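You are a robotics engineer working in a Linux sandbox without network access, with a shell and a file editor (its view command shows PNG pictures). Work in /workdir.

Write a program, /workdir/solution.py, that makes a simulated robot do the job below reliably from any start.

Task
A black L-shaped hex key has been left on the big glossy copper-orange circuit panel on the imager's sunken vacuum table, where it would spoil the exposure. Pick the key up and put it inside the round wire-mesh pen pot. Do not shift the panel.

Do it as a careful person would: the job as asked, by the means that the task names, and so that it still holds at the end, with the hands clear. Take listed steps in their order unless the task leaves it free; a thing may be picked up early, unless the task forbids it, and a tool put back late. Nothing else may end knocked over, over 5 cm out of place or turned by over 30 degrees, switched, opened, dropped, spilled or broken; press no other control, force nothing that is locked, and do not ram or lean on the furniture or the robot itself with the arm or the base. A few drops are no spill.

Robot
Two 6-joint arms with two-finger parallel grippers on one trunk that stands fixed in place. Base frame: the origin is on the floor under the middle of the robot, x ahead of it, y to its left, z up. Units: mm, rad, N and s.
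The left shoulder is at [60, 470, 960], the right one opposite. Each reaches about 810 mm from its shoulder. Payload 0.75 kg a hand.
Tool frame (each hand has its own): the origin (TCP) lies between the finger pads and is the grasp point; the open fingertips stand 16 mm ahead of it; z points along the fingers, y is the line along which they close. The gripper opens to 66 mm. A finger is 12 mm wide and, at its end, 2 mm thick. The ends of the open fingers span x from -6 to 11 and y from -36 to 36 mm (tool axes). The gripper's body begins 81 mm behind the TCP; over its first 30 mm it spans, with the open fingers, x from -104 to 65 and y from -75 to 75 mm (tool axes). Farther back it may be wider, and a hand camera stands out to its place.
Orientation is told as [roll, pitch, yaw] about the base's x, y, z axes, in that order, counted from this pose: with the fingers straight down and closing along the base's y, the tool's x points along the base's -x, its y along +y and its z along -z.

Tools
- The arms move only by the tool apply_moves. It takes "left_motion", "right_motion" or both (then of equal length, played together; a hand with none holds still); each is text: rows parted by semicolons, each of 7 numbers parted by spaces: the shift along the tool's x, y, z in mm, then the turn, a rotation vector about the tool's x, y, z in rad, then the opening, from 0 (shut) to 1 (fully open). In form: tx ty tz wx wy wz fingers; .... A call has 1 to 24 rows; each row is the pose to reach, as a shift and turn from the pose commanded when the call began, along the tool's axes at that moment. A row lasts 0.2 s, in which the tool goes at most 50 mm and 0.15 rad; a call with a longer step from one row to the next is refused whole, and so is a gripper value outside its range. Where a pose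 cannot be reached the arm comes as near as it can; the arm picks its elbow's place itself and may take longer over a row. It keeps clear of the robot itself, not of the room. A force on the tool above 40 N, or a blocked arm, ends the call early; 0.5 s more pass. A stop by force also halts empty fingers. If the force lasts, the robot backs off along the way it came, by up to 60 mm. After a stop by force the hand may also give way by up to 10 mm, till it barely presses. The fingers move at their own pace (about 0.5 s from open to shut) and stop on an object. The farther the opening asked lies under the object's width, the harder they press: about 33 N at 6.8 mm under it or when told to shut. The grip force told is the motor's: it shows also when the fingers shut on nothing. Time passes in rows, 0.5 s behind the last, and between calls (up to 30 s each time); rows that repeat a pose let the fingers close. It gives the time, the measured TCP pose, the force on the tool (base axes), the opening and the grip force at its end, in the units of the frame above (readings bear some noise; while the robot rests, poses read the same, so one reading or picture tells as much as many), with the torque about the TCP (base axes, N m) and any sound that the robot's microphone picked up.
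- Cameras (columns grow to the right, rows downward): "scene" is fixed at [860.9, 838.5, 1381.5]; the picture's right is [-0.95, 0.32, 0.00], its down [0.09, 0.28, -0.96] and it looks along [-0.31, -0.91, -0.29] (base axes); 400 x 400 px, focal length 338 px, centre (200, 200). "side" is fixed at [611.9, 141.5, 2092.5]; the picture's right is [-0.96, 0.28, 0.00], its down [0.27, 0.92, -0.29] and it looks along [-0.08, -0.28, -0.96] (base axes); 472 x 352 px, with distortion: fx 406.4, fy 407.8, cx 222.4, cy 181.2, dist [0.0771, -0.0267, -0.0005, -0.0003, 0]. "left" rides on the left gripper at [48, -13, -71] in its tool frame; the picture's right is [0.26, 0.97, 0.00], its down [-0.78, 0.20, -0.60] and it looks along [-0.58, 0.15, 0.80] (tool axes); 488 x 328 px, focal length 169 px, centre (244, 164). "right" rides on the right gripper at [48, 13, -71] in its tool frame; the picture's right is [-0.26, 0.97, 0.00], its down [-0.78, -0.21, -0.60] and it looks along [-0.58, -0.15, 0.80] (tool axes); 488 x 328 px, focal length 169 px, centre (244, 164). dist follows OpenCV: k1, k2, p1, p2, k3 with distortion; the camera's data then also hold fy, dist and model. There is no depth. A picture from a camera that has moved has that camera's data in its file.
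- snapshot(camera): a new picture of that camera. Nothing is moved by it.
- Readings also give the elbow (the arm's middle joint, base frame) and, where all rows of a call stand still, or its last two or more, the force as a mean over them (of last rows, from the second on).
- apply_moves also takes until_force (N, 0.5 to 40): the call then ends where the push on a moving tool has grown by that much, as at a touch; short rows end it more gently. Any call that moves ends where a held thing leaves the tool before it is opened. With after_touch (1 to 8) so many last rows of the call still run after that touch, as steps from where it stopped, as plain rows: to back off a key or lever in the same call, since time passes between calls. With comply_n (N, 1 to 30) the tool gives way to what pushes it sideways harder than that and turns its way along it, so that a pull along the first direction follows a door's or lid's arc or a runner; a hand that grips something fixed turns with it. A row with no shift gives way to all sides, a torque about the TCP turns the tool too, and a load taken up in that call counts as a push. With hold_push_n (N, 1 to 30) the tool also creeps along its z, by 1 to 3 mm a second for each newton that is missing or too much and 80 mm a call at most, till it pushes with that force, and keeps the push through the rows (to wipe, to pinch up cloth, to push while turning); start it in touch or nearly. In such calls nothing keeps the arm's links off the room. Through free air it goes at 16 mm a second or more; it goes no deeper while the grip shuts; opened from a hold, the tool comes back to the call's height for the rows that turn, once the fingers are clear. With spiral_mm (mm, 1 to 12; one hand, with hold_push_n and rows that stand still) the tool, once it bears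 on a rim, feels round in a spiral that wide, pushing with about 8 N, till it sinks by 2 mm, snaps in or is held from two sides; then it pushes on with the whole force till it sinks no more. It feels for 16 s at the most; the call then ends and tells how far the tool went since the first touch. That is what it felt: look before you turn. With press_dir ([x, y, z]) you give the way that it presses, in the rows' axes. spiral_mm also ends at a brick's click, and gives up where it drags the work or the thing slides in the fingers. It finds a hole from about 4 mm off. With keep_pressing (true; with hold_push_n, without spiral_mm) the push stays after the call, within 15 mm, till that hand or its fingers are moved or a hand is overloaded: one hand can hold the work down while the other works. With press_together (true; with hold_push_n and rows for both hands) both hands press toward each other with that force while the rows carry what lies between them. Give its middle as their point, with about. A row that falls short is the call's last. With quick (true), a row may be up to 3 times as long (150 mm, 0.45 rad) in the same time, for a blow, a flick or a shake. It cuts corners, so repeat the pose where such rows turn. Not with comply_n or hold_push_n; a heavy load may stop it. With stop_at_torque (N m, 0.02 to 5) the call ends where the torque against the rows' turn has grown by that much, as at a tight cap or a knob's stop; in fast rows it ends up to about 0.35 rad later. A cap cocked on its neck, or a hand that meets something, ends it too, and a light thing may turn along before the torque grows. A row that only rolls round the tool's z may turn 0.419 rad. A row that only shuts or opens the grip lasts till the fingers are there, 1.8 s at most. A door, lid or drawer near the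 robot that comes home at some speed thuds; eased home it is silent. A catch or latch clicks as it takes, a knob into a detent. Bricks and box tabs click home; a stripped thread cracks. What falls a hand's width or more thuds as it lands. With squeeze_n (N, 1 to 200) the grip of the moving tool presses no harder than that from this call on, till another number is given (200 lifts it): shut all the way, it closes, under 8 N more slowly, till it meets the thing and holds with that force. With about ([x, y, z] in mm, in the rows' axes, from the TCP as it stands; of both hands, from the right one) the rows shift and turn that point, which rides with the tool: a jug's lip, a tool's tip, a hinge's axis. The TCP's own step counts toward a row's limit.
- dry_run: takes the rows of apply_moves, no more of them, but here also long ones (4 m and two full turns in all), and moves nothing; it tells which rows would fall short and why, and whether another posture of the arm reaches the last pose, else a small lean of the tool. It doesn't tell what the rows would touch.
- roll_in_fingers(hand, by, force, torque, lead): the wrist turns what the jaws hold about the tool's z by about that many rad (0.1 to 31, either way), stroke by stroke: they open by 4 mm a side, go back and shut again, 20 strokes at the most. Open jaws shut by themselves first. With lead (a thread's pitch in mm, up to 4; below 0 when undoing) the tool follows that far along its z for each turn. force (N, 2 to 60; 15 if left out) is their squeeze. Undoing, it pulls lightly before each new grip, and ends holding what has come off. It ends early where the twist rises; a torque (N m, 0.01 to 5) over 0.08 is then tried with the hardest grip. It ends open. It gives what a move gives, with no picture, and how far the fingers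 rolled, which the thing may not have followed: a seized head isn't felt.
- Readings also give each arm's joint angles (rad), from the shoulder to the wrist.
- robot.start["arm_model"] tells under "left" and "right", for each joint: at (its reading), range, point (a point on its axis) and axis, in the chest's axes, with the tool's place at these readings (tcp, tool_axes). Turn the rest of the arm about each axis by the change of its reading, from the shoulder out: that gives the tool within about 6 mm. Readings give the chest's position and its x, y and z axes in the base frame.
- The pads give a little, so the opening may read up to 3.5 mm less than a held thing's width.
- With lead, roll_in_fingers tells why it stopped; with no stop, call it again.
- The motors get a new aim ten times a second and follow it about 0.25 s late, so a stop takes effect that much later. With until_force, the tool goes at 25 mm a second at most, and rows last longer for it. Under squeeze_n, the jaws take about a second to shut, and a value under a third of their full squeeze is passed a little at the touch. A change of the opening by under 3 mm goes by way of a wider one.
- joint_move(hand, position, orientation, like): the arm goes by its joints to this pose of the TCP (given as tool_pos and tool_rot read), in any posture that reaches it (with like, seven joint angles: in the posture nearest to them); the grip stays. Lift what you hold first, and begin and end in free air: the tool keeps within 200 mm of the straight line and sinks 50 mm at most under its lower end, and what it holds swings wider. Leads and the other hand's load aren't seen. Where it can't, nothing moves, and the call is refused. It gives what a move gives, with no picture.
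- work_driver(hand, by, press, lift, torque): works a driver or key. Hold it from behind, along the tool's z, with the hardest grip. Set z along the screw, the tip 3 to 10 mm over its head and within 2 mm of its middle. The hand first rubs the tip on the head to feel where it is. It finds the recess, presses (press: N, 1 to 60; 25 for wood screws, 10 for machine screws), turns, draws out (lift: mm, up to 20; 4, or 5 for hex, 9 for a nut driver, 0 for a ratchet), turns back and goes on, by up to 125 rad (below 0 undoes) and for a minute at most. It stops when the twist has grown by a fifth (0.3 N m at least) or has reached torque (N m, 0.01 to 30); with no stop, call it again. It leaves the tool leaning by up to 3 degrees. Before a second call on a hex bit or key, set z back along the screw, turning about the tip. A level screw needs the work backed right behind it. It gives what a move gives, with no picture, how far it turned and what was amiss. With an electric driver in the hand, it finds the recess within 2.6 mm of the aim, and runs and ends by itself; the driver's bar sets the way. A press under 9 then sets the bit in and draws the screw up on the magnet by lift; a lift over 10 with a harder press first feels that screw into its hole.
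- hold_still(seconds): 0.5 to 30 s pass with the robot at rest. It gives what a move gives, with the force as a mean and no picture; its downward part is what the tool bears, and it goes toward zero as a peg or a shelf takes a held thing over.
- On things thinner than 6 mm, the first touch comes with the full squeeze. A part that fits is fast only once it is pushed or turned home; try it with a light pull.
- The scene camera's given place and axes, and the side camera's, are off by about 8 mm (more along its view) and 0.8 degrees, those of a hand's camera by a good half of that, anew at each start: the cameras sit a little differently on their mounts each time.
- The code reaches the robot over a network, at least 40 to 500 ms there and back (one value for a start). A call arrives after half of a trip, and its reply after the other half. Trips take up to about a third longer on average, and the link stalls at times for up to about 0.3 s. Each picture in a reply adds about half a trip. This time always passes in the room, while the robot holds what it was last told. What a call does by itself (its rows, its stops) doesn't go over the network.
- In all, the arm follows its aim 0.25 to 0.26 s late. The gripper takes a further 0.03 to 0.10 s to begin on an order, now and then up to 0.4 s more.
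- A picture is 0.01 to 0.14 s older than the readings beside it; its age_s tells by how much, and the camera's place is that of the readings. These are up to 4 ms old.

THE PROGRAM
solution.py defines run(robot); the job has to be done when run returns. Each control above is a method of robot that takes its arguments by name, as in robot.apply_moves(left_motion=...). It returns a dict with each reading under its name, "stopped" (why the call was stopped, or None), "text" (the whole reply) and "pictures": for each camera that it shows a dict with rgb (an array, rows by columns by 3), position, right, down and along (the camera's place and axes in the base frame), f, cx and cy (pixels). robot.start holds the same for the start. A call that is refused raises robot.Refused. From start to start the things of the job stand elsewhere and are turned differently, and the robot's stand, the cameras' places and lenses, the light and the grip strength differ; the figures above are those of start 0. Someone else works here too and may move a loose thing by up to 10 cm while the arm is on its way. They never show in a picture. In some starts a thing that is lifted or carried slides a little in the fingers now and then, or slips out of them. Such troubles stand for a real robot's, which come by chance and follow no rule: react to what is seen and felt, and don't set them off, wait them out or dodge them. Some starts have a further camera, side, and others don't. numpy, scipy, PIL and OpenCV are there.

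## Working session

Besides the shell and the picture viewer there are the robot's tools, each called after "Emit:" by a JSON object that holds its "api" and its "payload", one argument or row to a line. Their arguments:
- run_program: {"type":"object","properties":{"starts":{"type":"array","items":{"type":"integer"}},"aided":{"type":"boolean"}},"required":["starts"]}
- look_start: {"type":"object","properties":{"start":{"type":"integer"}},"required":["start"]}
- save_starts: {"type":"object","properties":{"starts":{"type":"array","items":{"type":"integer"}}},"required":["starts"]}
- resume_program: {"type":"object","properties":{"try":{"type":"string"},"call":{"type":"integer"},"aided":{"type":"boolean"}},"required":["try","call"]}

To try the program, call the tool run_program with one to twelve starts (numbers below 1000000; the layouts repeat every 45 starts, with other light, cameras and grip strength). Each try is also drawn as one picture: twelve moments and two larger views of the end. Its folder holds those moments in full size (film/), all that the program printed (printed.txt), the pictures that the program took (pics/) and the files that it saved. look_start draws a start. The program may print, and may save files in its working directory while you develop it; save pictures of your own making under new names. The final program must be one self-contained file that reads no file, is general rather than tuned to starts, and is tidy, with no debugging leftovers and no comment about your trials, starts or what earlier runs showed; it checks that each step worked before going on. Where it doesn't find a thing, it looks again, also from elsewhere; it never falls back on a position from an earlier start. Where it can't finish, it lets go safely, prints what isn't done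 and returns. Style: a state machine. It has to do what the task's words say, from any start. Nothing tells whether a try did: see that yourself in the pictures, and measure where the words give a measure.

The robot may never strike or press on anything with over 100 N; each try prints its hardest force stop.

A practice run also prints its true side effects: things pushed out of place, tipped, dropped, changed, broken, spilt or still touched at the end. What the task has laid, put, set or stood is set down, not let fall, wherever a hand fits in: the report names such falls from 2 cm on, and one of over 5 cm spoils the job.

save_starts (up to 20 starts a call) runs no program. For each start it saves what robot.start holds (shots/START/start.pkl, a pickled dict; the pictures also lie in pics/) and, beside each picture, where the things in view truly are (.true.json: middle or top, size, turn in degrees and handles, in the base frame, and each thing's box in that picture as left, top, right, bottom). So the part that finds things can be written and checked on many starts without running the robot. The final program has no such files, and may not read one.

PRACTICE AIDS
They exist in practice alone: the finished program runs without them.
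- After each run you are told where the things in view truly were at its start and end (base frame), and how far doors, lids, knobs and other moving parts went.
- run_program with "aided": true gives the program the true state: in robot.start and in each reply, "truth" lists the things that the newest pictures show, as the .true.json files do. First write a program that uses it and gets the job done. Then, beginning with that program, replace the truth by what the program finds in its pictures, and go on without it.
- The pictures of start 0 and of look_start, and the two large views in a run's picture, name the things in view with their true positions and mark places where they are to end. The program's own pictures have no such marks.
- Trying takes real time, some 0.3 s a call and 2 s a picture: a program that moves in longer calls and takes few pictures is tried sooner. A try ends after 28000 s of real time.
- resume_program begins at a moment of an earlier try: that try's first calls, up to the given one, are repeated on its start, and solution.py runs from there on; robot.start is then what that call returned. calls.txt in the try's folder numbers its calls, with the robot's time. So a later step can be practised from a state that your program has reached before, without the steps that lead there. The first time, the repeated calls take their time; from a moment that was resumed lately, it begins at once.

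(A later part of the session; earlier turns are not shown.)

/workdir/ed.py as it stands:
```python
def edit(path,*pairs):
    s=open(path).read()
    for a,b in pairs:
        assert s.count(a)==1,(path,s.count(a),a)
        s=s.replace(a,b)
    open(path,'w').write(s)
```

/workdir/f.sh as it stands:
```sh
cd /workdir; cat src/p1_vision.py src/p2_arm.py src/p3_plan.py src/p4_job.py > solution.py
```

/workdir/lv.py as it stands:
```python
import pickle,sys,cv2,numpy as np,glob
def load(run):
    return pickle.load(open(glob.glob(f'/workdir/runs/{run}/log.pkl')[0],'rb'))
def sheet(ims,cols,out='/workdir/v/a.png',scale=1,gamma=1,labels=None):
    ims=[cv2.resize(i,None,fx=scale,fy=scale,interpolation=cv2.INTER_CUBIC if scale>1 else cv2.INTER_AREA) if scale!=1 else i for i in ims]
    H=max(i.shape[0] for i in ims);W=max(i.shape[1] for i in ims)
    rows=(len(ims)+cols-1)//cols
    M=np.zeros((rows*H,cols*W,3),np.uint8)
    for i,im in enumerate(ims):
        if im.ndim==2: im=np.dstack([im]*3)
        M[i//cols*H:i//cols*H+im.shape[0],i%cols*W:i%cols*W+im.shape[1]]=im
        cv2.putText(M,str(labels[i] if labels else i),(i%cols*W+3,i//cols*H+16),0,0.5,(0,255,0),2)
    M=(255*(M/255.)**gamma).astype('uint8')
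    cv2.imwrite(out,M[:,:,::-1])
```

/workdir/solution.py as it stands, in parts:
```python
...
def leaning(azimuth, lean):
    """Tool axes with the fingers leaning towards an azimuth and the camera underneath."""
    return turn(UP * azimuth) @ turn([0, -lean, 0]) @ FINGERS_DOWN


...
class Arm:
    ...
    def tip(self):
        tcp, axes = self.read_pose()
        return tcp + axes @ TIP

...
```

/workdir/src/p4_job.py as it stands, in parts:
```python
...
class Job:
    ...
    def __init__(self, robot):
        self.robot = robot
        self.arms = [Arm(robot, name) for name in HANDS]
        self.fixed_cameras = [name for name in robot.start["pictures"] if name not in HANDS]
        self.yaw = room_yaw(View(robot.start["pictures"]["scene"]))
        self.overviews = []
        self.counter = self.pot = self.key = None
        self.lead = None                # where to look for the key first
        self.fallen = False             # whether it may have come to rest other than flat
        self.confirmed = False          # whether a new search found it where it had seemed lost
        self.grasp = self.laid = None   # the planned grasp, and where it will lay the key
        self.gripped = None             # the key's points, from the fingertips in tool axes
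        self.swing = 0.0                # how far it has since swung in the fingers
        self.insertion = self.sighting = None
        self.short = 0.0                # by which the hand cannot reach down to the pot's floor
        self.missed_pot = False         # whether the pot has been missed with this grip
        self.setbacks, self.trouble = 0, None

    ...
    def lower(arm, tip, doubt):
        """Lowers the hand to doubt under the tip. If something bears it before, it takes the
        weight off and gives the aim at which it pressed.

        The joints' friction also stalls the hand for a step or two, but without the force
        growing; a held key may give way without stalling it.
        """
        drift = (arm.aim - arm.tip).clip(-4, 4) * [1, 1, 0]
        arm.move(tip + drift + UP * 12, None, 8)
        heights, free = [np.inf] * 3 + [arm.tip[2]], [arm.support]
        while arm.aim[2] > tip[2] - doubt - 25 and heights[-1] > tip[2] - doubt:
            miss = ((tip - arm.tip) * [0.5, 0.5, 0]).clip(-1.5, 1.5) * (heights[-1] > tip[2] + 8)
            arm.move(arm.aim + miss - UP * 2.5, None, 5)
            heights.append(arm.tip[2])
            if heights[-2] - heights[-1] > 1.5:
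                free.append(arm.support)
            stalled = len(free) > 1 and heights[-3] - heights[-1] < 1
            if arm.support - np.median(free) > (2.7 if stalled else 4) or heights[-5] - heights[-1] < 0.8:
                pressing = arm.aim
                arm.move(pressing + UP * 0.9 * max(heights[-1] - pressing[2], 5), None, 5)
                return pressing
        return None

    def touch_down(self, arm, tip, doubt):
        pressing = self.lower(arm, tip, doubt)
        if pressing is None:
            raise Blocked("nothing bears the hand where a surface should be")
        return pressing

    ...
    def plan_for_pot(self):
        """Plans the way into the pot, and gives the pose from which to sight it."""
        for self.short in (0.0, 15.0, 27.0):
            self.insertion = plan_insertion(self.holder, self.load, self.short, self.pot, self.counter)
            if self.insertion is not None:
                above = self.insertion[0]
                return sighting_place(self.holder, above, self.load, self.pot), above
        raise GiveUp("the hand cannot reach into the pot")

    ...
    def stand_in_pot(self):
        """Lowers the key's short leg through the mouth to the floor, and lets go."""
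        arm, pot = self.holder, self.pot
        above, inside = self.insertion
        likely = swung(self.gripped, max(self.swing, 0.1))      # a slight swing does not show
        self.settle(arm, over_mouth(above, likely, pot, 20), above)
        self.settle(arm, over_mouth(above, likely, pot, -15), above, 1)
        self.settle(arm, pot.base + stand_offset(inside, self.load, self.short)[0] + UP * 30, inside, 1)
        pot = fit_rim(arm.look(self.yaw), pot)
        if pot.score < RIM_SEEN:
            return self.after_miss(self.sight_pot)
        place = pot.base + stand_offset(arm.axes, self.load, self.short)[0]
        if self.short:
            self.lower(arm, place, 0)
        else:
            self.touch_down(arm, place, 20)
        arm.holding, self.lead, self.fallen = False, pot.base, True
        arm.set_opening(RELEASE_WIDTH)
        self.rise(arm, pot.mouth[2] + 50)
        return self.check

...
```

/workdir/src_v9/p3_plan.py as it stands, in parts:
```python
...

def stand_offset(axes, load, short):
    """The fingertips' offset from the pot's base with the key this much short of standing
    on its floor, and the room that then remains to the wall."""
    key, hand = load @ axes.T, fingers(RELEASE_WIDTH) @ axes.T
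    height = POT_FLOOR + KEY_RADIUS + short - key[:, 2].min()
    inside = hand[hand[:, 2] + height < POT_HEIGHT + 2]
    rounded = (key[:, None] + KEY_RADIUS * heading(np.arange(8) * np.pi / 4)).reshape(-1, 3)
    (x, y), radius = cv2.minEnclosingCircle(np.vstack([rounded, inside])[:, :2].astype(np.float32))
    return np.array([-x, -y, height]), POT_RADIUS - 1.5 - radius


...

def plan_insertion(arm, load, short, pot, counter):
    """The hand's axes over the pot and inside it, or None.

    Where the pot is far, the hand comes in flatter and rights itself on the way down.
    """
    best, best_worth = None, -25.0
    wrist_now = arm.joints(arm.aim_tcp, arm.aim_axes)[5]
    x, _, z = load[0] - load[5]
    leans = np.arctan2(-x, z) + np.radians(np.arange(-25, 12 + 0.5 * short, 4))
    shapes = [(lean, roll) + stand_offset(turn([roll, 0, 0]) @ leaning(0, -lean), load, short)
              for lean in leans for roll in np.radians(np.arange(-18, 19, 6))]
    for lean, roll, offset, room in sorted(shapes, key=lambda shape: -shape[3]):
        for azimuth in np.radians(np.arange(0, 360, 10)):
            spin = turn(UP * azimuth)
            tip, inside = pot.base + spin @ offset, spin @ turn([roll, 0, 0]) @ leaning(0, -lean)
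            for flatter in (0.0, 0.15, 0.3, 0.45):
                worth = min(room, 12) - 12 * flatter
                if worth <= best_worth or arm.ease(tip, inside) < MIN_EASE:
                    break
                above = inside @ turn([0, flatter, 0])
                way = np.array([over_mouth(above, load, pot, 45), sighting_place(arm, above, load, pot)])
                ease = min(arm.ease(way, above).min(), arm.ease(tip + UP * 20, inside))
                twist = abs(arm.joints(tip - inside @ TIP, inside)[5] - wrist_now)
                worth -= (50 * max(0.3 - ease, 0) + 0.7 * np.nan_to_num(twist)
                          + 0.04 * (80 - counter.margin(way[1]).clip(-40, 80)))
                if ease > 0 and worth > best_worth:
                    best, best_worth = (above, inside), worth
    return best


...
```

```bash
cd /workdir && python3 summ2.py '043*' | sed -E 's/STOP\([^)]*\)[^)]*\)/STOP/g; s/T\[[^]]*,([-0-9.]+),?\]/T\1/g; s/ L\[[^]]*\]//g' | cut -c10-620
```

```text
160002 208s FIND_P@10 P0.94 FIND_K@20 |r S22 1 31 0 c1.0 .76 .08 FIND_K@54 |r S22 1 19 -0.2 c1.0 .54 .38 .53 T2.3 .24 T0.7 .91 FIND_P@131 P0.88 |l L77 -1 45 0 c1.0 .94 .85 .83 T3.5 .61 P0.63 rim0.96 T-3.9 P0.74 area327 {'pen': [-2.0, -3.0, 0.0]}
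160003 192s FIND_P@12 P0.93 FIND_K@24 |r S22 1 19 0 c1.0 .46 .60 .57 T-1.6 .45 T0.2 .92 FIND_P@108 P0.91 |l L77 -1 45 0 c1.0 .95 .91 .89 T1.7 .67 P0.80 rim0.94 T5.4 P0.82 area440 {}
160007 173s FIND_P@13 P0.90 FIND_K@24 |r S22 1 28 0 c1.0 .69 .59 .60 T0.5 .49 T-1.2 .90 FIND_P@101 P0.94 |l L77 -1 45 0 c0.93 .94 .86 .85 T2.2 .65 P0.63 rim0.86 T4.4 P0.84 area402 {}
160010 366s FIND_P@13 P0.90 FIND_K@27 |r L32 1 19 0 c1.0 .62 .15 FIND_K@72 |r S22 1 25 0 c0.99 .74 .64 .51 T-0.9 .49 STOP EXC pinch Slipped() RECOVE@127 FIND_K@131 |r S22 1 28 0 c1.0 .67 .59 .54 T0.2 .46 T0. .87 FIND_P@215 P0.88 |l L77 -1 45 0 c1.0 .95 .90 .90 T1.9 .53 STOP EXC carry_to_pot Slipped() RECOVE@264 FIND_K@266 |l L77 -1 45 0 c0.86 .94 .87 .85 T3. .48 P0.65 rim0.97 T2.4 P0.94 area322 {}
160012 247s FIND_P@12 P0.91 FIND_K@23 |r S22 1 31 0 c1.0 .60 .57 .59 T4.7 .45 STOP EXC pinch Slipped() RECOVE@90 FIND_K@93 |r S22 1 34 0 c1.0 .67 .56 .58 T5.3 .52 T1.7 .80 FIND_P@162 P0.87 |l L77 -1 45 0 c1.0 .91 .87 .86 T2. .66 P0.57 rim0.87 T4.2 P0.89 area288 {}
160016 211s FIND_P@13 P0.76 FIND_K@25 |r S22 1 31 0 c1.0 .74 .57 .53 T-0.8 .32 T-0.9 .92 FIND_P@118 P0.78 |l L77 -1 45 0 c1.0 .92 .85 .84 T5.6 .62 P0.71 rim0.9 T1.5 P0.81 area275 {'pen': [-2.0, 2.0, 1.0]}
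160019 212s FIND_P@10 P0.68 FIND_K@21 |r S22 1 28 0 c1.0 .60 .08 FIND_K@57 |r S22 1 25 0 c1.0 .48 .39 .39 T-3.5 .41 T-3.1 .87 FIND_P@133 P0.68 |l L77 -1 45 0 c1.0 .92 .87 .87 T3.8 .64 P0.60 rim0.95 T6.3 P0.74 area278 {}
160023 271s FIND_P@12 P0.78 FIND_K@22 |r S22 1 43 0 c1.0 .72 .14 FIND_K@56 |r S22 1 28 0 c1.0 .64 .46 .51 T-0.5 .44 EXC pinch Slipped() RECOVE@102 FIND_K@105 |r S22 1 28 0 c1.0 .63 .53 .49 T-1. .45 T-1.3 .91 FIND_P@162 P0.69 |l L77 -1 45 0 c0.81 .94 .82 .82 T4.5 .49 EXC pinch Slipped() RECOVE@190 FIND_K@192 |l L77 -1 45 0 c0.74 .94 .83 .78 T4.3 .48 P0.70 rim0.87 T1.1 P0.98 area308 {}
160027 207s FIND_P@12 P0.70 FIND_K@25 |r S22 1 40 0 c0.98 .72 .69 .71 T5. .59 T-0.2 .79 FIND_P@115 P0.62 |l L77 -1 45 0 c1.0 .92 .86 .86 T3.5 .54 P0.56 rim0.81 T-0.4 P0.58 area392 {'pen': [-1.0, 1.0, 0.0]}
160029 229s FIND_P@16 P0.83 FIND_K@28 |r S22 1 19 0 c1.0 .62 .14 FIND_K@71 |r S22 1 19 0 c1.0 .66 .59 .57 T-1.7 .43 T1.9 .92 FIND_P@141 P0.80 |l L77 -1 45 0 c1.0 .94 .84 .85 T4.1 .50 P0.80 rim0.93 T1.6 P0.74 area300 {'pen': [-3.0, -2.0, 2.0]}
160033 200s FIND_P@14 P0.82 FIND_K@24 |r S22 1 25 0 c1.0 .69 .61 .59 T-1.9 .34 T0.7 .90 FIND_P@102 P0.70 |l L77 -1 45 0 c1.0 .94 .13 FIND_K@119 |l L77 -1 45 0 c1.0 .88 .82 .81 T3.2 .67 P0.62 rim0.98 T0.1 P0.69 area351 {'pen': [-3.0, -2.0, 1.0]}
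160044 230s FIND_P@16 P0.68 FIND_K@29 |r S22 1 34 0 c1.0 .53 .45 .37 T0.9 .45 T-3.6 .79 FIND_P@138 P0.65 |l L77 -1 45 0 c0.58 .93 .86 .83 T2.3 .51 P0.75 rim0.87 T2.6 P0.76 area325 {}
```

```bash
cd /workdir && cat > e_.py <<'E'
from ed import edit
edit('src/p3_plan.py',
("def stand_offset(axes, load, short):","def stand_offset(axes, load, shortfall):"),
("KEY_RADIUS + short - key","KEY_RADIUS + shortfall - key"),
("def plan_insertion(arm, load, short, pot, counter):","def plan_insertion(arm, load, shortfall, pot, counter):"),
("12 + 0.5 * short, 4","12 + 0.5 * shortfall, 4"),
("leaning(0, -lean), load, short)","leaning(0, -lean), load, shortfall)"))
edit('src/p4_job.py',
("self.short = 0.0                # by which","self.shortfall = 0.0            # by which"),
('''        """Plans the way into the pot, and gives the pose from which to sight it."""
        for self.short in (0.0, 15.0, 27.0):
            self.insertion = plan_insertion(self.holder, self.load, self.short, self.pot, self.counter)
''','''        """Plans the way into the pot, and gives the pose from which to sight it.

        Only where the pot is too far for the fingers to dip into it is the key let go early.
        """
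        for self.shortfall in (0.0, 15.0, 27.0):
            self.insertion = plan_insertion(self.holder, self.load, self.shortfall, self.pot, self.counter)
'''),
("stand_offset(inside, self.load, self.short)","stand_offset(inside, self.load, self.shortfall)"),
('''stand_offset(arm.axes, self.load, self.short)[0]
        if self.short:''','''stand_offset(arm.axes, self.load, self.shortfall)[0]
        if self.shortfall:'''),
('''        """Lowers the hand to doubt under the tip. If something bears it before, it takes the
        weight off and gives the aim at which it pressed.
''','''        """Lowers the fingertips to the place and by doubt farther. If something bears the hand
        on the way, it takes the weight off and gives the aim at which it pressed; else None.
'''),
('''    def touch_down(self, arm, tip, doubt):
''','''    def touch_down(self, arm, tip, doubt):
        """Lowers the hand onto a surface that has to be there."""
'''))
E
python3 e_.py; bash f.sh; awk 'length>108{print FILENAME": "FNR": "length}' solution.py; python3 -m pyflakes solution.py 2>&1 | head; python3 - <<'E'
import ast,re,collections
s=open('/workdir/solution.py').read(); t=ast.parse(s)
names=[n.name for n in ast.walk(t) if isinstance(n,(ast.FunctionDef,ast.ClassDef))]+[x.id for n in t.body if isinstance(n,ast.Assign) for y in n.targets for x in ast.walk(y) if isinstance(x,ast.Name)]
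print('unused',[n for n in names if len(re.findall(r'\b%s\b'%n,s))<2 and not n.startswith('__')])
print(len(s.splitlines()),[w for w in('truth','open(','pickle','_say','trial','start 0','debug','self.short ') if w in s], s.count('print('))
E
cp solution.py final_v2.py
```

```text
python3.13: No module named pyflakes
unused ['run']
1520 [] 3
```

Emit:
{"api": "run_program", "payload": {
  "starts": [27183,94061,183547,262990,337418,471236,539871,608455,745102,829764,872319,996533]
}}

```text
start 27183: the program ran to its end; ended at 239 s after 135 calls; force stops 0; side effects: none; picture: runs/044_start27183/film.png
truly, at the start (base frame, mm): large hex key middle [662.0, -130.0, 877.0], turned -90.0 degrees; pen pot middle [494.0, 104.0, 949.0], turned 87.0 degrees; circuit panel middle [806.0, -260.0, 873.0], turned -90.0 degrees; cordless mouse middle [448.0, -770.0, 920.0], turned -96.0 degrees; vacuum switch middle [350.0, -720.0, 801.0], turned to 0.0 degrees (shut 0.0, open 90.0); hard mouse mat middle [456.0, -797.0, 901.0], turned -89.0 degrees
truly, at the end (base frame, mm): large hex key middle [485.0, 87.0, 951.0], turned 84.0 degrees; pen pot middle [493.0, 105.0, 949.0], turned 87.0 degrees; circuit panel middle [806.0, -260.0, 873.0], turned -90.0 degrees; cordless mouse middle [448.0, -770.0, 920.0], turned -96.0 degrees; hard mouse mat middle [456.0, -797.0, 901.0], turned -89.0 degrees; vacuum switch middle [350.0, -720.0, 801.0], turned to 0.0 degrees (shut 0.0, open 90.0)
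truly, parts that move: vacuum switch turns from 0 (shut) to 90 (open) degrees: 0 at the start, 0 to 0 on the way, 0 at the end; vacuum table slides from 0 (shut) to 760 (open) mm: 0 at the start, 0 to 0 on the way, 0 at the end
The hex key stands in the pen pot.

start 94061: the program ran to its end; ended at 167 s after 124 calls; force stops 0; side effects: none; picture: runs/044_start94061/film.png
truly, at the start (base frame, mm): large hex key middle [497.0, -214.0, 878.0], turned -90.0 degrees; pen pot middle [340.0, 215.0, 949.0], turned -96.0 degrees; circuit panel middle [641.0, -344.0, 874.0], turned -90.0 degrees; cordless mouse middle [348.0, -770.0, 920.0], turned -96.0 degrees; hard mouse mat middle [356.0, -797.0, 901.0], turned -89.0 degrees; vacuum switch middle [250.0, -720.0, 801.0], turned to 0.0 degrees (shut 0.0, open 90.0)
truly, at the end (base frame, mm): large hex key middle [329.0, 213.0, 949.0], turned 21.0 degrees; pen pot middle [340.0, 215.0, 949.0], turned -96.0 degrees; circuit panel middle [641.0, -344.0, 874.0], turned -90.0 degrees; cordless mouse middle [348.0, -770.0, 920.0], turned -96.0 degrees; hard mouse mat middle [356.0, -797.0, 901.0], turned -89.0 degrees
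truly, parts that move: vacuum switch turns from 0 (shut) to 90 (open) degrees: 0 at the start, 0 to 0 on the way, 0 at the end; vacuum table slides from 0 (shut) to 760 (open) mm: 0 at the start, 0 to 0 on the way, 0 at the end
The hex key stands in the pen pot.

start 183547: the program ran to its end; ended at 180 s after 127 calls; force stops 0; side effects: none; picture: runs/044_start183547/film.png
truly, at the start (base frame, mm): large hex key middle [604.0, -130.0, 878.0], turned -90.0 degrees; pen pot middle [411.0, 208.0, 949.0], turned -83.0 degrees; circuit panel middle [747.0, -260.0, 874.0], turned -90.0 degrees; cordless mouse middle [448.0, -770.0, 920.0], turned -96.0 degrees; vacuum switch middle [350.0, -720.0, 801.0], turned to 0.0 degrees (shut 0.0, open 90.0); hard mouse mat middle [456.0, -797.0, 901.0], turned -89.0 degrees
truly, at the end (base frame, mm): large hex key middle [405.0, 192.0, 952.0], turned 123.0 degrees; pen pot middle [411.0, 208.0, 949.0], turned -83.0 degrees; circuit panel middle [747.0, -260.0, 874.0], turned -90.0 degrees; cordless mouse middle [448.0, -770.0, 920.0], turned -96.0 degrees
truly, parts that move: vacuum switch turns from 0 (shut) to 90 (open) degrees: 0 at the start, 0 to 0 on the way, 0 at the end; vacuum table slides from 0 (shut) to 760 (open) mm: 0 at the start, 0 to 0 on the way, 0 at the end
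The hex key stands in the pen pot.

start 262990: the program ran to its end; ended at 186 s after 138 calls; force stops 0; side effects: none; picture: runs/044_start262990/film.png
truly, at the start (base frame, mm): large hex key middle [647.0, -180.0, 878.0], turned -90.0 degrees; pen pot middle [629.0, 181.0, 949.0], turned -68.0 degrees; circuit panel middle [791.0, -310.0, 874.0], turned -90.0 degrees; cordless mouse middle [498.0, -770.0, 920.0], turned -96.0 degrees; vacuum switch middle [400.0, -720.0, 801.0], turned to 0.0 degrees (shut 0.0, open 90.0)
truly, at the end (base frame, mm): large hex key middle [631.0, 165.0, 952.0], turned -179.0 degrees; pen pot middle [626.0, 182.0, 949.0], turned -67.0 degrees; circuit panel middle [791.0, -310.0, 874.0], turned -90.0 degrees; cordless mouse middle [498.0, -770.0, 920.0], turned -96.0 degrees
truly, parts that move: vacuum switch turns from 0 (shut) to 90 (open) degrees: 0 at the start, 0 to 0 on the way, 0 at the end; emergency stop slides from 0 (shut) to 8 (open) mm: 0 at the start, 0 to 0 on the way, 0 at the end; vacuum table slides from 0 (shut) to 760 (open) mm: 0 at the start, 0 to 0 on the way, 0 at the end
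The hex key stands in the pen pot.

start 337418: the program ran to its end; ended at 198 s after 138 calls; force stops 0; side effects: none; picture: runs/044_start337418/film.png
truly, at the start (base frame, mm): large hex key middle [610.0, -80.0, 877.0], turned -90.0 degrees; pen pot middle [548.0, 138.0, 949.0], turned -92.0 degrees; circuit panel middle [754.0, -210.0, 873.0], turned -90.0 degrees; cordless mouse middle [398.0, -720.0, 920.0], turned -96.0 degrees; hard mouse mat middle [406.0, -747.0, 901.0], turned -89.0 degrees; vacuum switch middle [300.0, -670.0, 801.0], turned to 0.0 degrees (shut 0.0, open 90.0)
truly, at the end (base frame, mm): large hex key middle [550.0, 119.0, 951.0], turned 120.0 degrees; pen pot middle [547.0, 140.0, 949.0], turned -91.0 degrees; circuit panel middle [754.0, -210.0, 873.0], turned -90.0 degrees; cordless mouse middle [398.0, -720.0, 920.0], turned -96.0 degrees; hard mouse mat middle [406.0, -747.0, 901.0], turned -89.0 degrees; vacuum switch middle [300.0, -670.0, 801.0], turned to 0.0 degrees (shut 0.0, open 90.0)
truly, parts that move: vacuum switch turns from 0 (shut) to 90 (open) degrees: 0 at the start, 0 to 0 on the way, 0 at the end; vacuum table slides from 0 (shut) to 760 (open) mm: 0 at the start, 0 to 0 on the way, -0 at the end
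The hex key stands in the pen pot.

start 471236: the program ran to its end; ended at 205 s after 133 calls; force stops 0; side effects: none; picture: runs/044_start471236/film.png
truly, at the start (base frame, mm): large hex key middle [604.0, -130.0, 878.0], turned -90.0 degrees; pen pot middle [440.0, 264.0, 949.0], turned -95.0 degrees; circuit panel middle [747.0, -260.0, 874.0], turned -90.0 degrees
truly, at the end (base frame, mm): large hex key middle [430.0, 256.0, 950.0], turned 56.0 degrees; pen pot middle [439.0, 265.0, 949.0], turned -95.0 degrees; circuit panel middle [747.0, -260.0, 874.0], turned -90.0 degrees; cordless mouse middle [448.0, -770.0, 920.0], turned -96.0 degrees; hard mouse mat middle [455.0, -797.0, 901.0], turned -89.0 degrees; vacuum switch middle [350.0, -720.0, 801.0], turned to 0.0 degrees (shut 0.0, open 90.0)
truly, parts that move: vacuum switch turns from 0 (shut) to 90 (open) degrees: 0 at the start, 0 to 0 on the way, 0 at the end; vacuum table slides from 0 (shut) to 760 (open) mm: 0 at the start, 0 to 0 on the way, -0 at the end
The hex key stands in the pen pot.

start 539871: the program ran to its end; ended at 249 s after 140 calls; force stops 0; side effects: none; picture: runs/044_start539871/film.png
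truly, at the start (base frame, mm): large hex key middle [547.0, -199.0, 878.0], turned -90.0 degrees; pen pot middle [472.0, 134.0, 949.0], turned 71.0 degrees; circuit panel middle [691.0, -329.0, 874.0], turned -90.0 degrees
truly, at the end (base frame, mm): large hex key middle [488.0, 127.0, 951.0], turned 174.0 degrees; pen pot middle [472.0, 134.0, 949.0], turned 71.0 degrees; circuit panel middle [691.0, -329.0, 874.0], turned -90.0 degrees; cordless mouse middle [398.0, -770.0, 920.0], turned -96.0 degrees; hard mouse mat middle [406.0, -797.0, 901.0], turned -89.0 degrees; vacuum switch middle [300.0, -720.0, 801.0], turned to 0.0 degrees (shut 0.0, open 90.0)
truly, parts that move: vacuum switch turns from 0 (shut) to 90 (open) degrees: 0 at the start, 0 to 0 on the way, 0 at the end; vacuum table slides from 0 (shut) to 760 (open) mm: 0 at the start, 0 to 0 on the way, 0 at the end
The hex key stands in the pen pot.

start 608455: the program ran to its end; ended at 309 s after 208 calls; force stops 0; side effects: none; picture: runs/044_start608455/film.png
truly, at the start (base frame, mm): large hex key middle [647.0, -180.0, 878.0], turned -90.0 degrees; pen pot middle [629.0, 181.0, 949.0], turned -68.0 degrees; circuit panel middle [791.0, -310.0, 874.0], turned -90.0 degrees; panel cleaner switch middle [-31.0, 630.0, 1008.0], turned to 0.0 degrees (shut 0.0, open 60.0); emergency stop middle [-28.0, 613.0, 937.0], slid to 0.0 (shut 0.0, open 8.0)
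truly, at the end (base frame, mm): large hex key middle [629.0, 168.0, 952.0], turned 175.0 degrees; pen pot middle [627.0, 181.0, 949.0], turned -68.0 degrees; circuit panel middle [791.0, -310.0, 874.0], turned -90.0 degrees; panel cleaner switch middle [-31.0, 630.0, 1008.0], turned to 0.0 degrees (shut 0.0, open 60.0); cordless mouse middle [498.0, -770.0, 920.0], turned -96.0 degrees; emergency stop middle [-28.0, 613.0, 937.0], slid to 0.0 (shut 0.0, open 8.0)
truly, parts that move: panel cleaner switch turns from 0 (shut) to 60 (open) degrees: 0 at the start, 0 to 0 on the way, 0 at the end; emergency stop slides from 0 (shut) to 8 (open) mm: 0 at the start, 0 to 0 on the way, 0 at the end; vacuum table slides from 0 (shut) to 760 (open) mm: 0 at the start, 0 to 0 on the way, -0 at the end
The hex key stands in the pen pot.

start 745102: the program ran to its end; ended at 213 s after 144 calls; force stops 0; side effects: none; picture: runs/044_start745102/film.png
truly, at the start (base frame, mm): large hex key middle [604.0, -130.0, 878.0], turned -90.0 degrees; pen pot middle [411.0, 208.0, 949.0], turned -83.0 degrees; circuit panel middle [747.0, -260.0, 874.0], turned -90.0 degrees; cordless mouse middle [448.0, -770.0, 920.0], turned -96.0 degrees; vacuum switch middle [350.0, -720.0, 801.0], turned to 0.0 degrees (shut 0.0, open 90.0); hard mouse mat middle [456.0, -797.0, 901.0], turned -89.0 degrees
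truly, at the end (base frame, mm): large hex key middle [395.0, 197.0, 952.0], turned 126.0 degrees; pen pot middle [411.0, 208.0, 949.0], turned -83.0 degrees; circuit panel middle [747.0, -260.0, 874.0], turned -90.0 degrees; cordless mouse middle [448.0, -770.0, 920.0], turned -96.0 degrees
truly, parts that move: vacuum switch turns from 0 (shut) to 90 (open) degrees: 0 at the start, 0 to 0 on the way, 0 at the end; vacuum table slides from 0 (shut) to 760 (open) mm: 0 at the start, 0 to 0 on the way, -0 at the end
The hex key stands in the pen pot.

start 829764: the program ran to its end; ended at 322 s after 200 calls; force stops 0; side effects: none; picture: runs/044_start829764/film.png
truly, at the start (base frame, mm): large hex key middle [597.0, -179.0, 878.0], turned -90.0 degrees; pen pot middle [520.0, 214.0, 949.0], turned 30.0 degrees; circuit panel middle [741.0, -309.0, 874.0], turned -90.0 degrees; cordless mouse middle [448.0, -770.0, 920.0], turned -96.0 degrees; vacuum switch middle [350.0, -720.0, 801.0], turned to 0.0 degrees (shut 0.0, open 90.0); hard mouse mat middle [456.0, -797.0, 901.0], turned -89.0 degrees
truly, at the end (base frame, mm): large hex key middle [535.0, 207.0, 950.0], turned 179.0 degrees; pen pot middle [520.0, 214.0, 949.0], turned 31.0 degrees; circuit panel middle [741.0, -309.0, 874.0], turned -90.0 degrees; cordless mouse middle [448.0, -770.0, 920.0], turned -96.0 degrees
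truly, parts that move: vacuum switch turns from 0 (shut) to 90 (open) degrees: 0 at the start, 0 to 0 on the way, 0 at the end; vacuum table slides from 0 (shut) to 760 (open) mm: 0 at the start, 0 to 0 on the way, 0 at the end
The hex key stands in the pen pot.

start 872319: the program ran to its end; ended at 241 s after 173 calls; force stops 0; side effects: none; picture: runs/044_start872319/film.png
truly, at the start (base frame, mm): large hex key middle [553.0, 20.0, 878.0], turned -90.0 degrees; pen pot middle [485.0, 329.0, 949.0], turned -55.0 degrees; circuit panel middle [697.0, -110.0, 874.0], turned -90.0 degrees; cordless mouse middle [398.0, -620.0, 920.0], turned -96.0 degrees; hard mouse mat middle [406.0, -647.0, 901.0], turned -89.0 degrees; vacuum switch middle [300.0, -570.0, 801.0], turned to 0.0 degrees (shut 0.0, open 90.0); imager start button middle [303.0, -670.0, 800.0], slid to -0.0 (shut 0.0, open 4.0)
truly, at the end (base frame, mm): large hex key middle [502.0, 331.0, 950.0], turned -141.0 degrees; pen pot middle [485.0, 329.0, 949.0], turned -55.0 degrees; circuit panel middle [697.0, -110.0, 874.0], turned -90.0 degrees; cordless mouse middle [398.0, -620.0, 920.0], turned -96.0 degrees; hard mouse mat middle [406.0, -647.0, 901.0], turned -89.0 degrees; vacuum switch middle [300.0, -570.0, 801.0], turned to 0.0 degrees (shut 0.0, open 90.0); imager start button middle [303.0, -670.0, 800.0], slid to -0.0 (shut 0.0, open 4.0)
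truly, parts that move: vacuum switch turns from 0 (shut) to 90 (open) degrees: 0 at the start, 0 to 0 on the way, 0 at the end; imager start button slides from 0 (shut) to 4 (open) mm: -0 at the start, -0 to -0 on the way, -0 at the end; vacuum table slides from 0 (shut) to 760 (open) mm: 0 at the start, 0 to 0 on the way, 0 at the end
The hex key stands in the pen pot.

start 996533: the program ran to its end; ended at 207 s after 148 calls; force stops 0; side effects: none; picture: runs/044_start996533/film.png
truly, at the start (base frame, mm): large hex key middle [610.0, -80.0, 877.0], turned -90.0 degrees; pen pot middle [548.0, 138.0, 949.0], turned -92.0 degrees; circuit panel middle [754.0, -210.0, 873.0], turned -90.0 degrees
truly, at the end (base frame, mm): large hex key middle [565.0, 129.0, 951.0], turned 165.0 degrees; pen pot middle [548.0, 138.0, 949.0], turned -92.0 degrees; circuit panel middle [754.0, -210.0, 873.0], turned -90.0 degrees; cordless mouse middle [398.0, -720.0, 920.0], turned -96.0 degrees; hard mouse mat middle [405.0, -747.0, 901.0], turned -89.0 degrees; vacuum switch middle [300.0, -670.0, 801.0], turned to 0.0 degrees (shut 0.0, open 90.0)
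truly, parts that move: vacuum switch turns from 0 (shut) to 90 (open) degrees: 0 at the start, 0 to 0 on the way, 0 at the end; vacuum table slides from 0 (shut) to 760 (open) mm: 0 at the start, 0 to 0 on the way, -0 at the end
The hex key stands in the pen pot.
```

```bash
cd /workdir && diff final_v2.py solution.py && echo same && OMP_NUM_THREADS=1 python3 mont.py '044*'; OMP_NUM_THREADS=1 python3 seq.py '044*'; ls; cat mont.py seq.py
```

```text
same
044_start183547 sc si 017L1150 sc si 026R1101 032R1022 035R970 037R967 052R929 066R1013 085R1034 092L1150 097L1018 100L970 102L966 118L932 128L1222 130L1222 138L1116 150L1173
044_start262990 sc si 017L1129 sc si 026R1096 031R1085 037R1019 041R963 043R955 058R925 073R1004 091R1028 098L1150 103L1019 106L970 109L972 123L938 133L1216 135L1228 143L1110 159L1162
044_start27183 sc si 018L1132 sc si 027R1089 032R986 036R945 039R944 055R909 070R1002 091R1017 097L1138 102L994 105L966 107L957 119L936 130L1229 132L1239 140L1122 161L1182
044_start337418 sc si 017L1138 sc si 026R1085 031R1077 037R982 039R952 042R952 057R915 072R998 088R1014 093L1151 096L1028 101L1002 104L971 107L968 121L936 130L1210 132L1209 140L1121 160L1180
044_start471236 sc si 019L1144 sc si 028R1103 034R1008 038R970 040R970 057R927 072R1011 091R1035 097L1145 103L1018 106L974 108L964 123L939 132L1204 134L1206 140L1114 157L1177
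044_start539871 sc si 020L1146 sc si 029R1108 036R1030 038R989 041R986 056R942 070R1016 087R1056 094L1135 099L1023 102L964 109R1111 115L1027 118L961 120L961 133L927 142L1220 144L1226 151L1112 167L1168
044_start608455 sc si 019L1118 sc si 028R1095 033R1086 039R1006 043R960 045R955 060R921 076R1004 098R1029 104L1129 109L1013 112L967 114L967 127L940 140R1105 146L1018 149L971 152L963 164L939 175R1105 179R1108 186L1018 190L973 192L967 203L938 212L1216 214L1229 220L1112 239L1165
044_start745102 sc si 018L1140 sc si 027R1098 033R1015 036R973 039R969 047R1090 052R972 056R922 058R904 072R894 089R979 106R980 112L1140 117L1005 119L974 121L973 138L931 147L1222 149L1225 155L1099 168L1169
044_start829764 sc si 017L1152 sc si 024R1104 031R1024 033R992 035R989 052R942 064R1014 083R1052 089L1149 094L1009 097L971 100L966 114L936 127R1107 133L1008 136L971 138L969 153L936 164L1098 170R1097 176L1010 180L976 183L977 195L943 204L1224 206L1232 212L1104 230L1173
044_start872319 sc si 017L1148 sc si 024L1094 029L1107 037R990 041R931 050L1093 058R1015 060R972 062R971 074R932 087R1004 103R1031 109L1153 114L1020 117L970 119L970 134L934 144L1102 149L1017 152L967 154L967 167L933 177L1231 179L1228 184L1098 197L1163
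044_start94061 sc si 016L1156 sc si 023R1109 029R1033 031R985 033R984 047R942 061R1014 076R1055 082L1142 087L1028 090L973 094L972 110L935 118L1205 121L1206 126L1107 143L1169
044_start996533 sc si 019L1138 sc si 028R1091 033R1081 039R987 043R953 049R974 053R933 055R933 073R901 091R970 106R978 112L1148 117L1028 121L1018 125L969 127L968 140L935 149L1213 151L1221 157L1095 170L1149
a1.py
a2.py
a3.py
a4.py
a5.py
a6.py
a7.py
a8.py
b.sh
bad0.pkl
bad1.pkl
base_exp.py
br.py
calls.py
cf.py
cn.py
corners.pkl
cy.py
d1.py
d2.py
d3.py
d4.py
d5.py
d6.py
ds.py
e_.py
ed.py
ext.pkl
ext.py
f.sh
far.py
far2.py
final_v1.py
final_v2.py
fr.pkl
fr.py
fr2.py
holds.pkl
inpot.pkl
inpot_r.pkl
ip1.py
ip2.py
ip3.py
k1.pkl
k1.py
k2.pkl
k2.py
k3.py
k4.py
k5.py
k6.py
k7.py
k8.py
k9.py
kin.py
lay.pkl
lib.py
lk.py
lv.py
man.py
mc.py
mc2.py
mc2.sh
mc2_0.pkl
mc2_1.pkl
mc3.py
mc4.py
mkexp.py
mkres.py
mont.py
mont2.py
moved.py
mv.py
mv2.py
mv3.py
o0.txt
o1.txt
o2.txt
p1.py
p2.py
p3.py
pc.py
pics
pr1.py
pr2.py
pr3.py
ps.py
pt0.pkl
pt1.pkl
pt1.py
pt2.py
q1.pkl
q1.py
q2.py
q3.py
q4.py
rel.py
rm.py
runs
s0.pkl
s1.pkl
s2.pkl
s3.pkl
say.py
seq.py
shots
sl.py
sl2.py
sl3.py
sl4.py
sl5.py
sl6.py
slips.py
solution.py
src
src_v1
src_v2
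src_v3
src_v4
src_v5
src_v6
src_v7
src_v8
src_v9
st.py
start0
study.py
summ.py
summ2.py
sw1.py
sw2.py
sw3.py
sw4.py
sw5.py
sw6.py
swings.pkl
t1.py
t2.py
td.py
td2.py
td3.py
tips.py
touch.py
v
vk.py
vw.py
import sys,glob,re
from PIL import Image, ImageDraw
runs=sorted(glob.glob('runs/'+sys.argv[1]))
ims=[]
for r in runs:
    f=sorted(p for p in glob.glob(r+'/pics/*.png') if re.search('left|right',p))[-1]
    im=Image.open(f).convert('RGB'); w,h=im.size
    im=im.crop((w//2-130,h//2-130,w//2+130,h//2+130)).resize((330,330),Image.LANCZOS)
    ImageDraw.Draw(im).text((4,4),r.split('/')[-1]+' '+f.split('/')[-1],fill=(0,255,255)); ims.append(im)
c=4; rws=-(-len(ims)//c)
M=Image.new('RGB',(330*c,330*rws))
for i,im in enumerate(ims): M.paste(im,(330*(i%c),330*(i//c)))
M.save('v/m.png')
import sys,glob,re,json
import numpy as np
for r in sorted(glob.glob('runs/'+sys.argv[1])):
    out=[]
    for f in sorted(glob.glob(r+'/pics/*.png')):
        n=f.split('/')[-1][:-4]
        if n.startswith('000'): continue
        cam=n.split('_')[1]
        if cam in('left','right'):
            j=json.load(open(f[:-4]+'.json')); p=j.get('position')
            out.append('%s%s%d'%(n[:3],cam[0].upper(),p[2]))
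        else: out.append(cam[:2])
    print(r[5:],' '.join(out[4:]))
```

View /workdir/v/m.png

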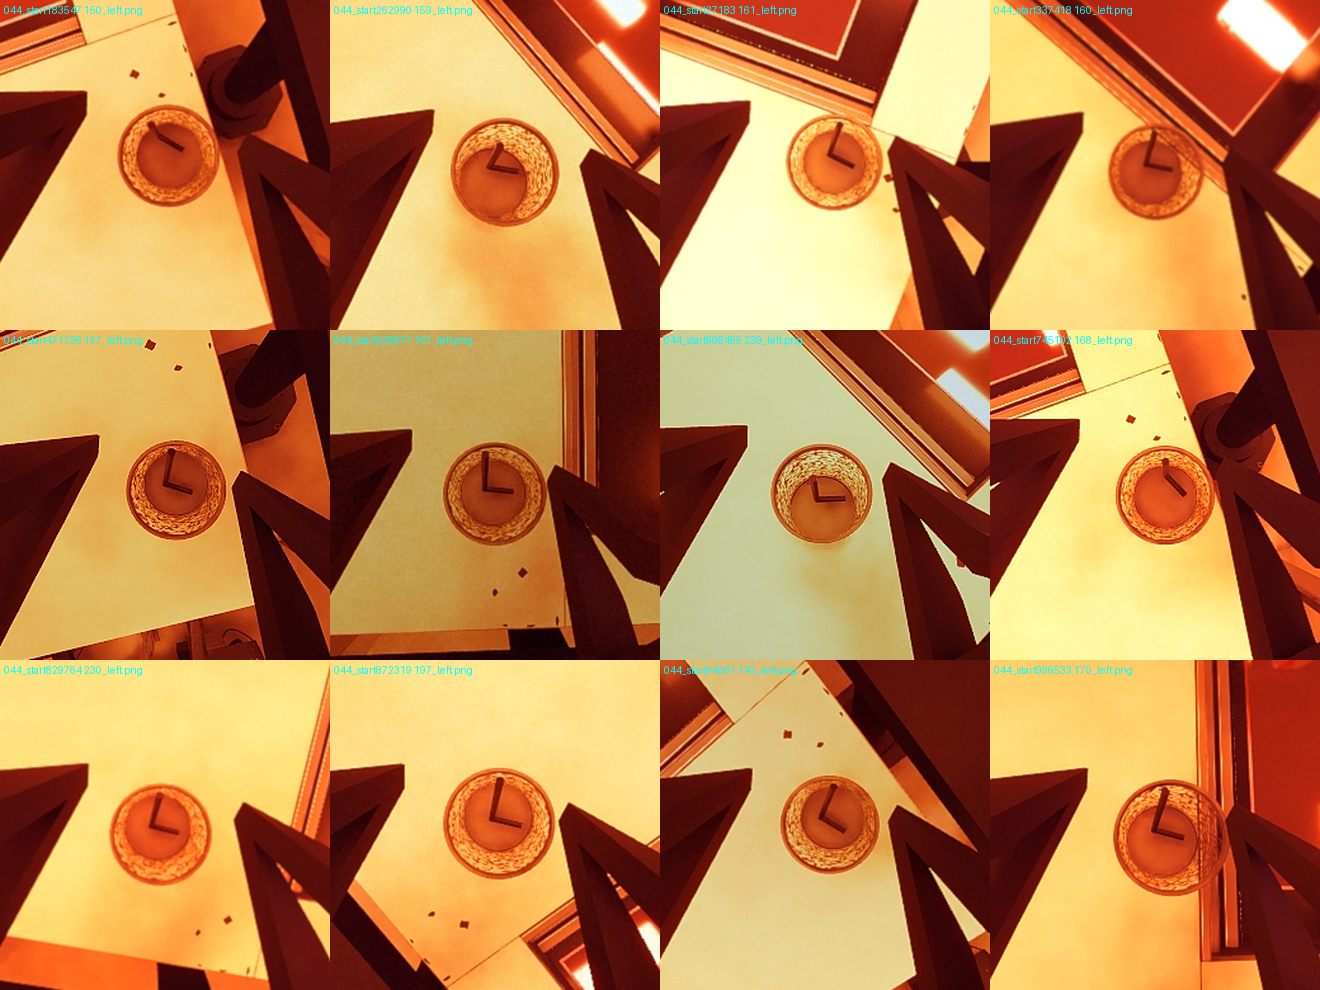

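```bash
cd /workdir && for s in 608455 829764 872319 539871 745102 996533; do echo "== $s"; ls runs/044_start$s; cat runs/044_start$s/printed.txt; done; cat mont2.py; cat runs/044_start608455/calls.txt | cut -c1-200 | sed -n 120,215p
```

```text
== 608455
calls.txt
film
film.png
pics
printed.txt
solution.py
The hex key stands in the pen pot.
== 829764
calls.txt
film
film.png
pics
printed.txt
solution.py
The hex key stands in the pen pot.
== 872319
calls.txt
film
film.png
pics
printed.txt
solution.py
The hex key stands in the pen pot.
== 539871
calls.txt
film
film.png
pics
printed.txt
solution.py
The hex key stands in the pen pot.
== 745102
calls.txt
film
film.png
pics
printed.txt
solution.py
The hex key stands in the pen pot.
== 996533
calls.txt
film
film.png
pics
printed.txt
solution.py
The hex key stands in the pen pot.
import sys,glob
from PIL import Image, ImageDraw
rows=[a.split(':') for a in sys.argv[1:]]
W,H=366,246
M=Image.new('RGB',(W*4,H*len(rows)))
for i,(run,ns) in enumerate(rows):
    for j,n in enumerate(ns.split(',')):
        f=glob.glob('runs/%s/pics/%03d_*.png'%(run,int(n)))[0]
        im=Image.open(f).convert('RGB').resize((W,H),Image.LANCZOS)
        ImageDraw.Draw(im).text((4,4),run+' '+f.split('/')[-1],fill=(0,255,255)); M.paste(im,(W*j,H*i))
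M.save('v/m.png')
120 181.2 s apply_moves
121 183.0 s apply_moves
122 183.2 s snapshot
123 185.2 s apply_moves
124 186.0 s apply_moves
125 186.2 s snapshot
126 188.8 s apply_moves
127 189.7 s apply_moves
128 189.9 s snapshot
129 192.7 s apply_moves
130 193.8 s apply_moves
131 194.7 s apply_moves
132 195.6 s apply_moves
133 196.4 s apply_moves
134 197.3 s apply_moves
135 198.2 s apply_moves
136 199.1 s apply_moves
137 199.9 s apply_moves
138 201.0 s apply_moves
139 201.2 s snapshot
140 204.6 s apply_moves
141 206.5 s apply_moves
142 208.3 s apply_moves
143 209.4 s apply_moves
144 211.5 s apply_moves
145 216.3 s apply_moves
146 219.3 s apply_moves
147 220.3 s apply_moves
148 220.5 s snapshot
149 223.4 s apply_moves
150 225.7 s apply_moves
151 226.8 s apply_moves
152 227.0 s snapshot
153 230.0 s apply_moves
154 233.0 s apply_moves
155 237.9 s apply_moves
156 239.4 s apply_moves
157 240.8 s apply_moves
158 241.0 s snapshot
159 243.0 s apply_moves
160 243.9 s apply_moves
161 244.1 s snapshot
162 245.3 s apply_moves
163 245.5 s snapshot
164 246.8 s apply_moves
165 247.7 s apply_moves
166 249.3 s apply_moves
167 250.2 s apply_moves
168 251.0 s apply_moves
169 251.9 s apply_moves
170 252.8 s apply_moves
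171 253.7 s apply_moves
172 254.5 s apply_moves
173 255.6 s apply_moves
174 255.8 s snapshot
175 257.5 s apply_moves
176 259.4 s apply_moves
177 265.1 s apply_moves
178 269.9 s apply_moves
179 271.6 s apply_moves
180 272.5 s apply_moves
181 272.7 s snapshot
182 275.9 s apply_moves
183 276.1 s snapshot
184 277.7 s apply_moves
185 278.5 s apply_moves
186 280.0 s apply_moves
187 280.9 s apply_moves
188 282.5 s apply_moves
189 282.7 s snapshot
190 284.5 s apply_moves
191 285.4 s apply_moves
192 286.3 s apply_moves
193 287.2 s apply_moves
194 288.0 s apply_moves
195 288.9 s apply_moves
196 289.8 s apply_moves
197 290.6 s apply_moves
198 291.5 s apply_moves
199 292.4 s apply_moves
200 293.3 s apply_moves
201 294.7 s apply_moves
202 296.2 s apply_moves
203 298.8 s apply_moves
204 299.9 s apply_moves
205 301.5 s apply_moves
206 301.6 s snapshot
207 307.4 s apply_moves
208 308.9 s apply_moves
```

```bash
cd /workdir && for s in 608455 829764 872319 539871 745102 996533; do echo "== $s"; ls runs/044_start$s/pics | grep png | tr '\n' ' '; echo; done; python3 mont2.py 044_start608455:114,127,140,146 044_start608455:152,164,175,179 044_start829764:100,114,127,133 044_start829764:138,153,164,170 044_start872319:119,134,144,149
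```

```text
== 608455
000_left.png 000_right.png 000_scene.png 000_side.png 004_left.png 006_left.png 010_right.png 012_right.png 013_scene.png 014_side.png 019_left.png 020_scene.png 021_side.png 028_right.png 033_right.png 039_right.png 043_right.png 045_right.png 060_right.png 076_right.png 098_right.png 104_left.png 109_left.png 112_left.png 114_left.png 127_left.png 140_right.png 146_left.png 149_left.png 152_left.png 164_left.png 175_right.png 179_right.png 186_left.png 190_left.png 192_left.png 203_left.png 212_left.png 214_left.png 220_left.png 239_left.png 
== 829764
000_left.png 000_right.png 000_scene.png 000_side.png 002_left.png 004_left.png 008_right.png 011_right.png 012_scene.png 013_side.png 017_left.png 018_scene.png 019_side.png 024_right.png 031_right.png 033_right.png 035_right.png 052_right.png 064_right.png 083_right.png 089_left.png 094_left.png 097_left.png 100_left.png 114_left.png 127_right.png 133_left.png 136_left.png 138_left.png 153_left.png 164_left.png 170_right.png 176_left.png 180_left.png 183_left.png 195_left.png 204_left.png 206_left.png 212_left.png 230_left.png 
== 872319
000_left.png 000_right.png 000_scene.png 000_side.png 002_left.png 004_left.png 008_right.png 010_right.png 011_scene.png 012_side.png 017_left.png 018_scene.png 019_side.png 024_left.png 029_left.png 037_right.png 041_right.png 050_left.png 058_right.png 060_right.png 062_right.png 074_right.png 087_right.png 103_right.png 109_left.png 114_left.png 117_left.png 119_left.png 134_left.png 144_left.png 149_left.png 152_left.png 154_left.png 167_left.png 177_left.png 179_left.png 184_left.png 197_left.png 
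== 539871
000_left.png 000_right.png 000_scene.png 000_side.png 004_left.png 006_left.png 010_right.png 013_right.png 014_scene.png 015_side.png 020_left.png 021_scene.png 022_side.png 029_right.png 036_right.png 038_right.png 041_right.png 056_right.png 070_right.png 087_right.png 094_left.png 099_left.png 102_left.png 109_right.png 115_left.png 118_left.png 120_left.png 133_left.png 142_left.png 144_left.png 151_left.png 167_left.png 
== 745102
000_left.png 000_right.png 000_scene.png 000_side.png 002_left.png 004_left.png 008_right.png 010_right.png 012_scene.png 013_side.png 018_left.png 019_scene.png 020_side.png 027_right.png 033_right.png 036_right.png 039_right.png 047_right.png 052_right.png 056_right.png 058_right.png 072_right.png 089_right.png 106_right.png 112_left.png 117_left.png 119_left.png 121_left.png 138_left.png 147_left.png 149_left.png 155_left.png 168_left.png 
== 996533
000_left.png 000_right.png 000_scene.png 000_side.png 003_left.png 006_left.png 010_right.png 012_right.png 013_scene.png 014_side.png 019_left.png 020_scene.png 021_side.png 028_right.png 033_right.png 039_right.png 043_right.png 049_right.png 053_right.png 055_right.png 073_right.png 091_right.png 106_right.png 112_left.png 117_left.png 121_left.png 125_left.png 127_left.png 140_left.png 149_left.png 151_left.png 157_left.png 170_left.png 
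```

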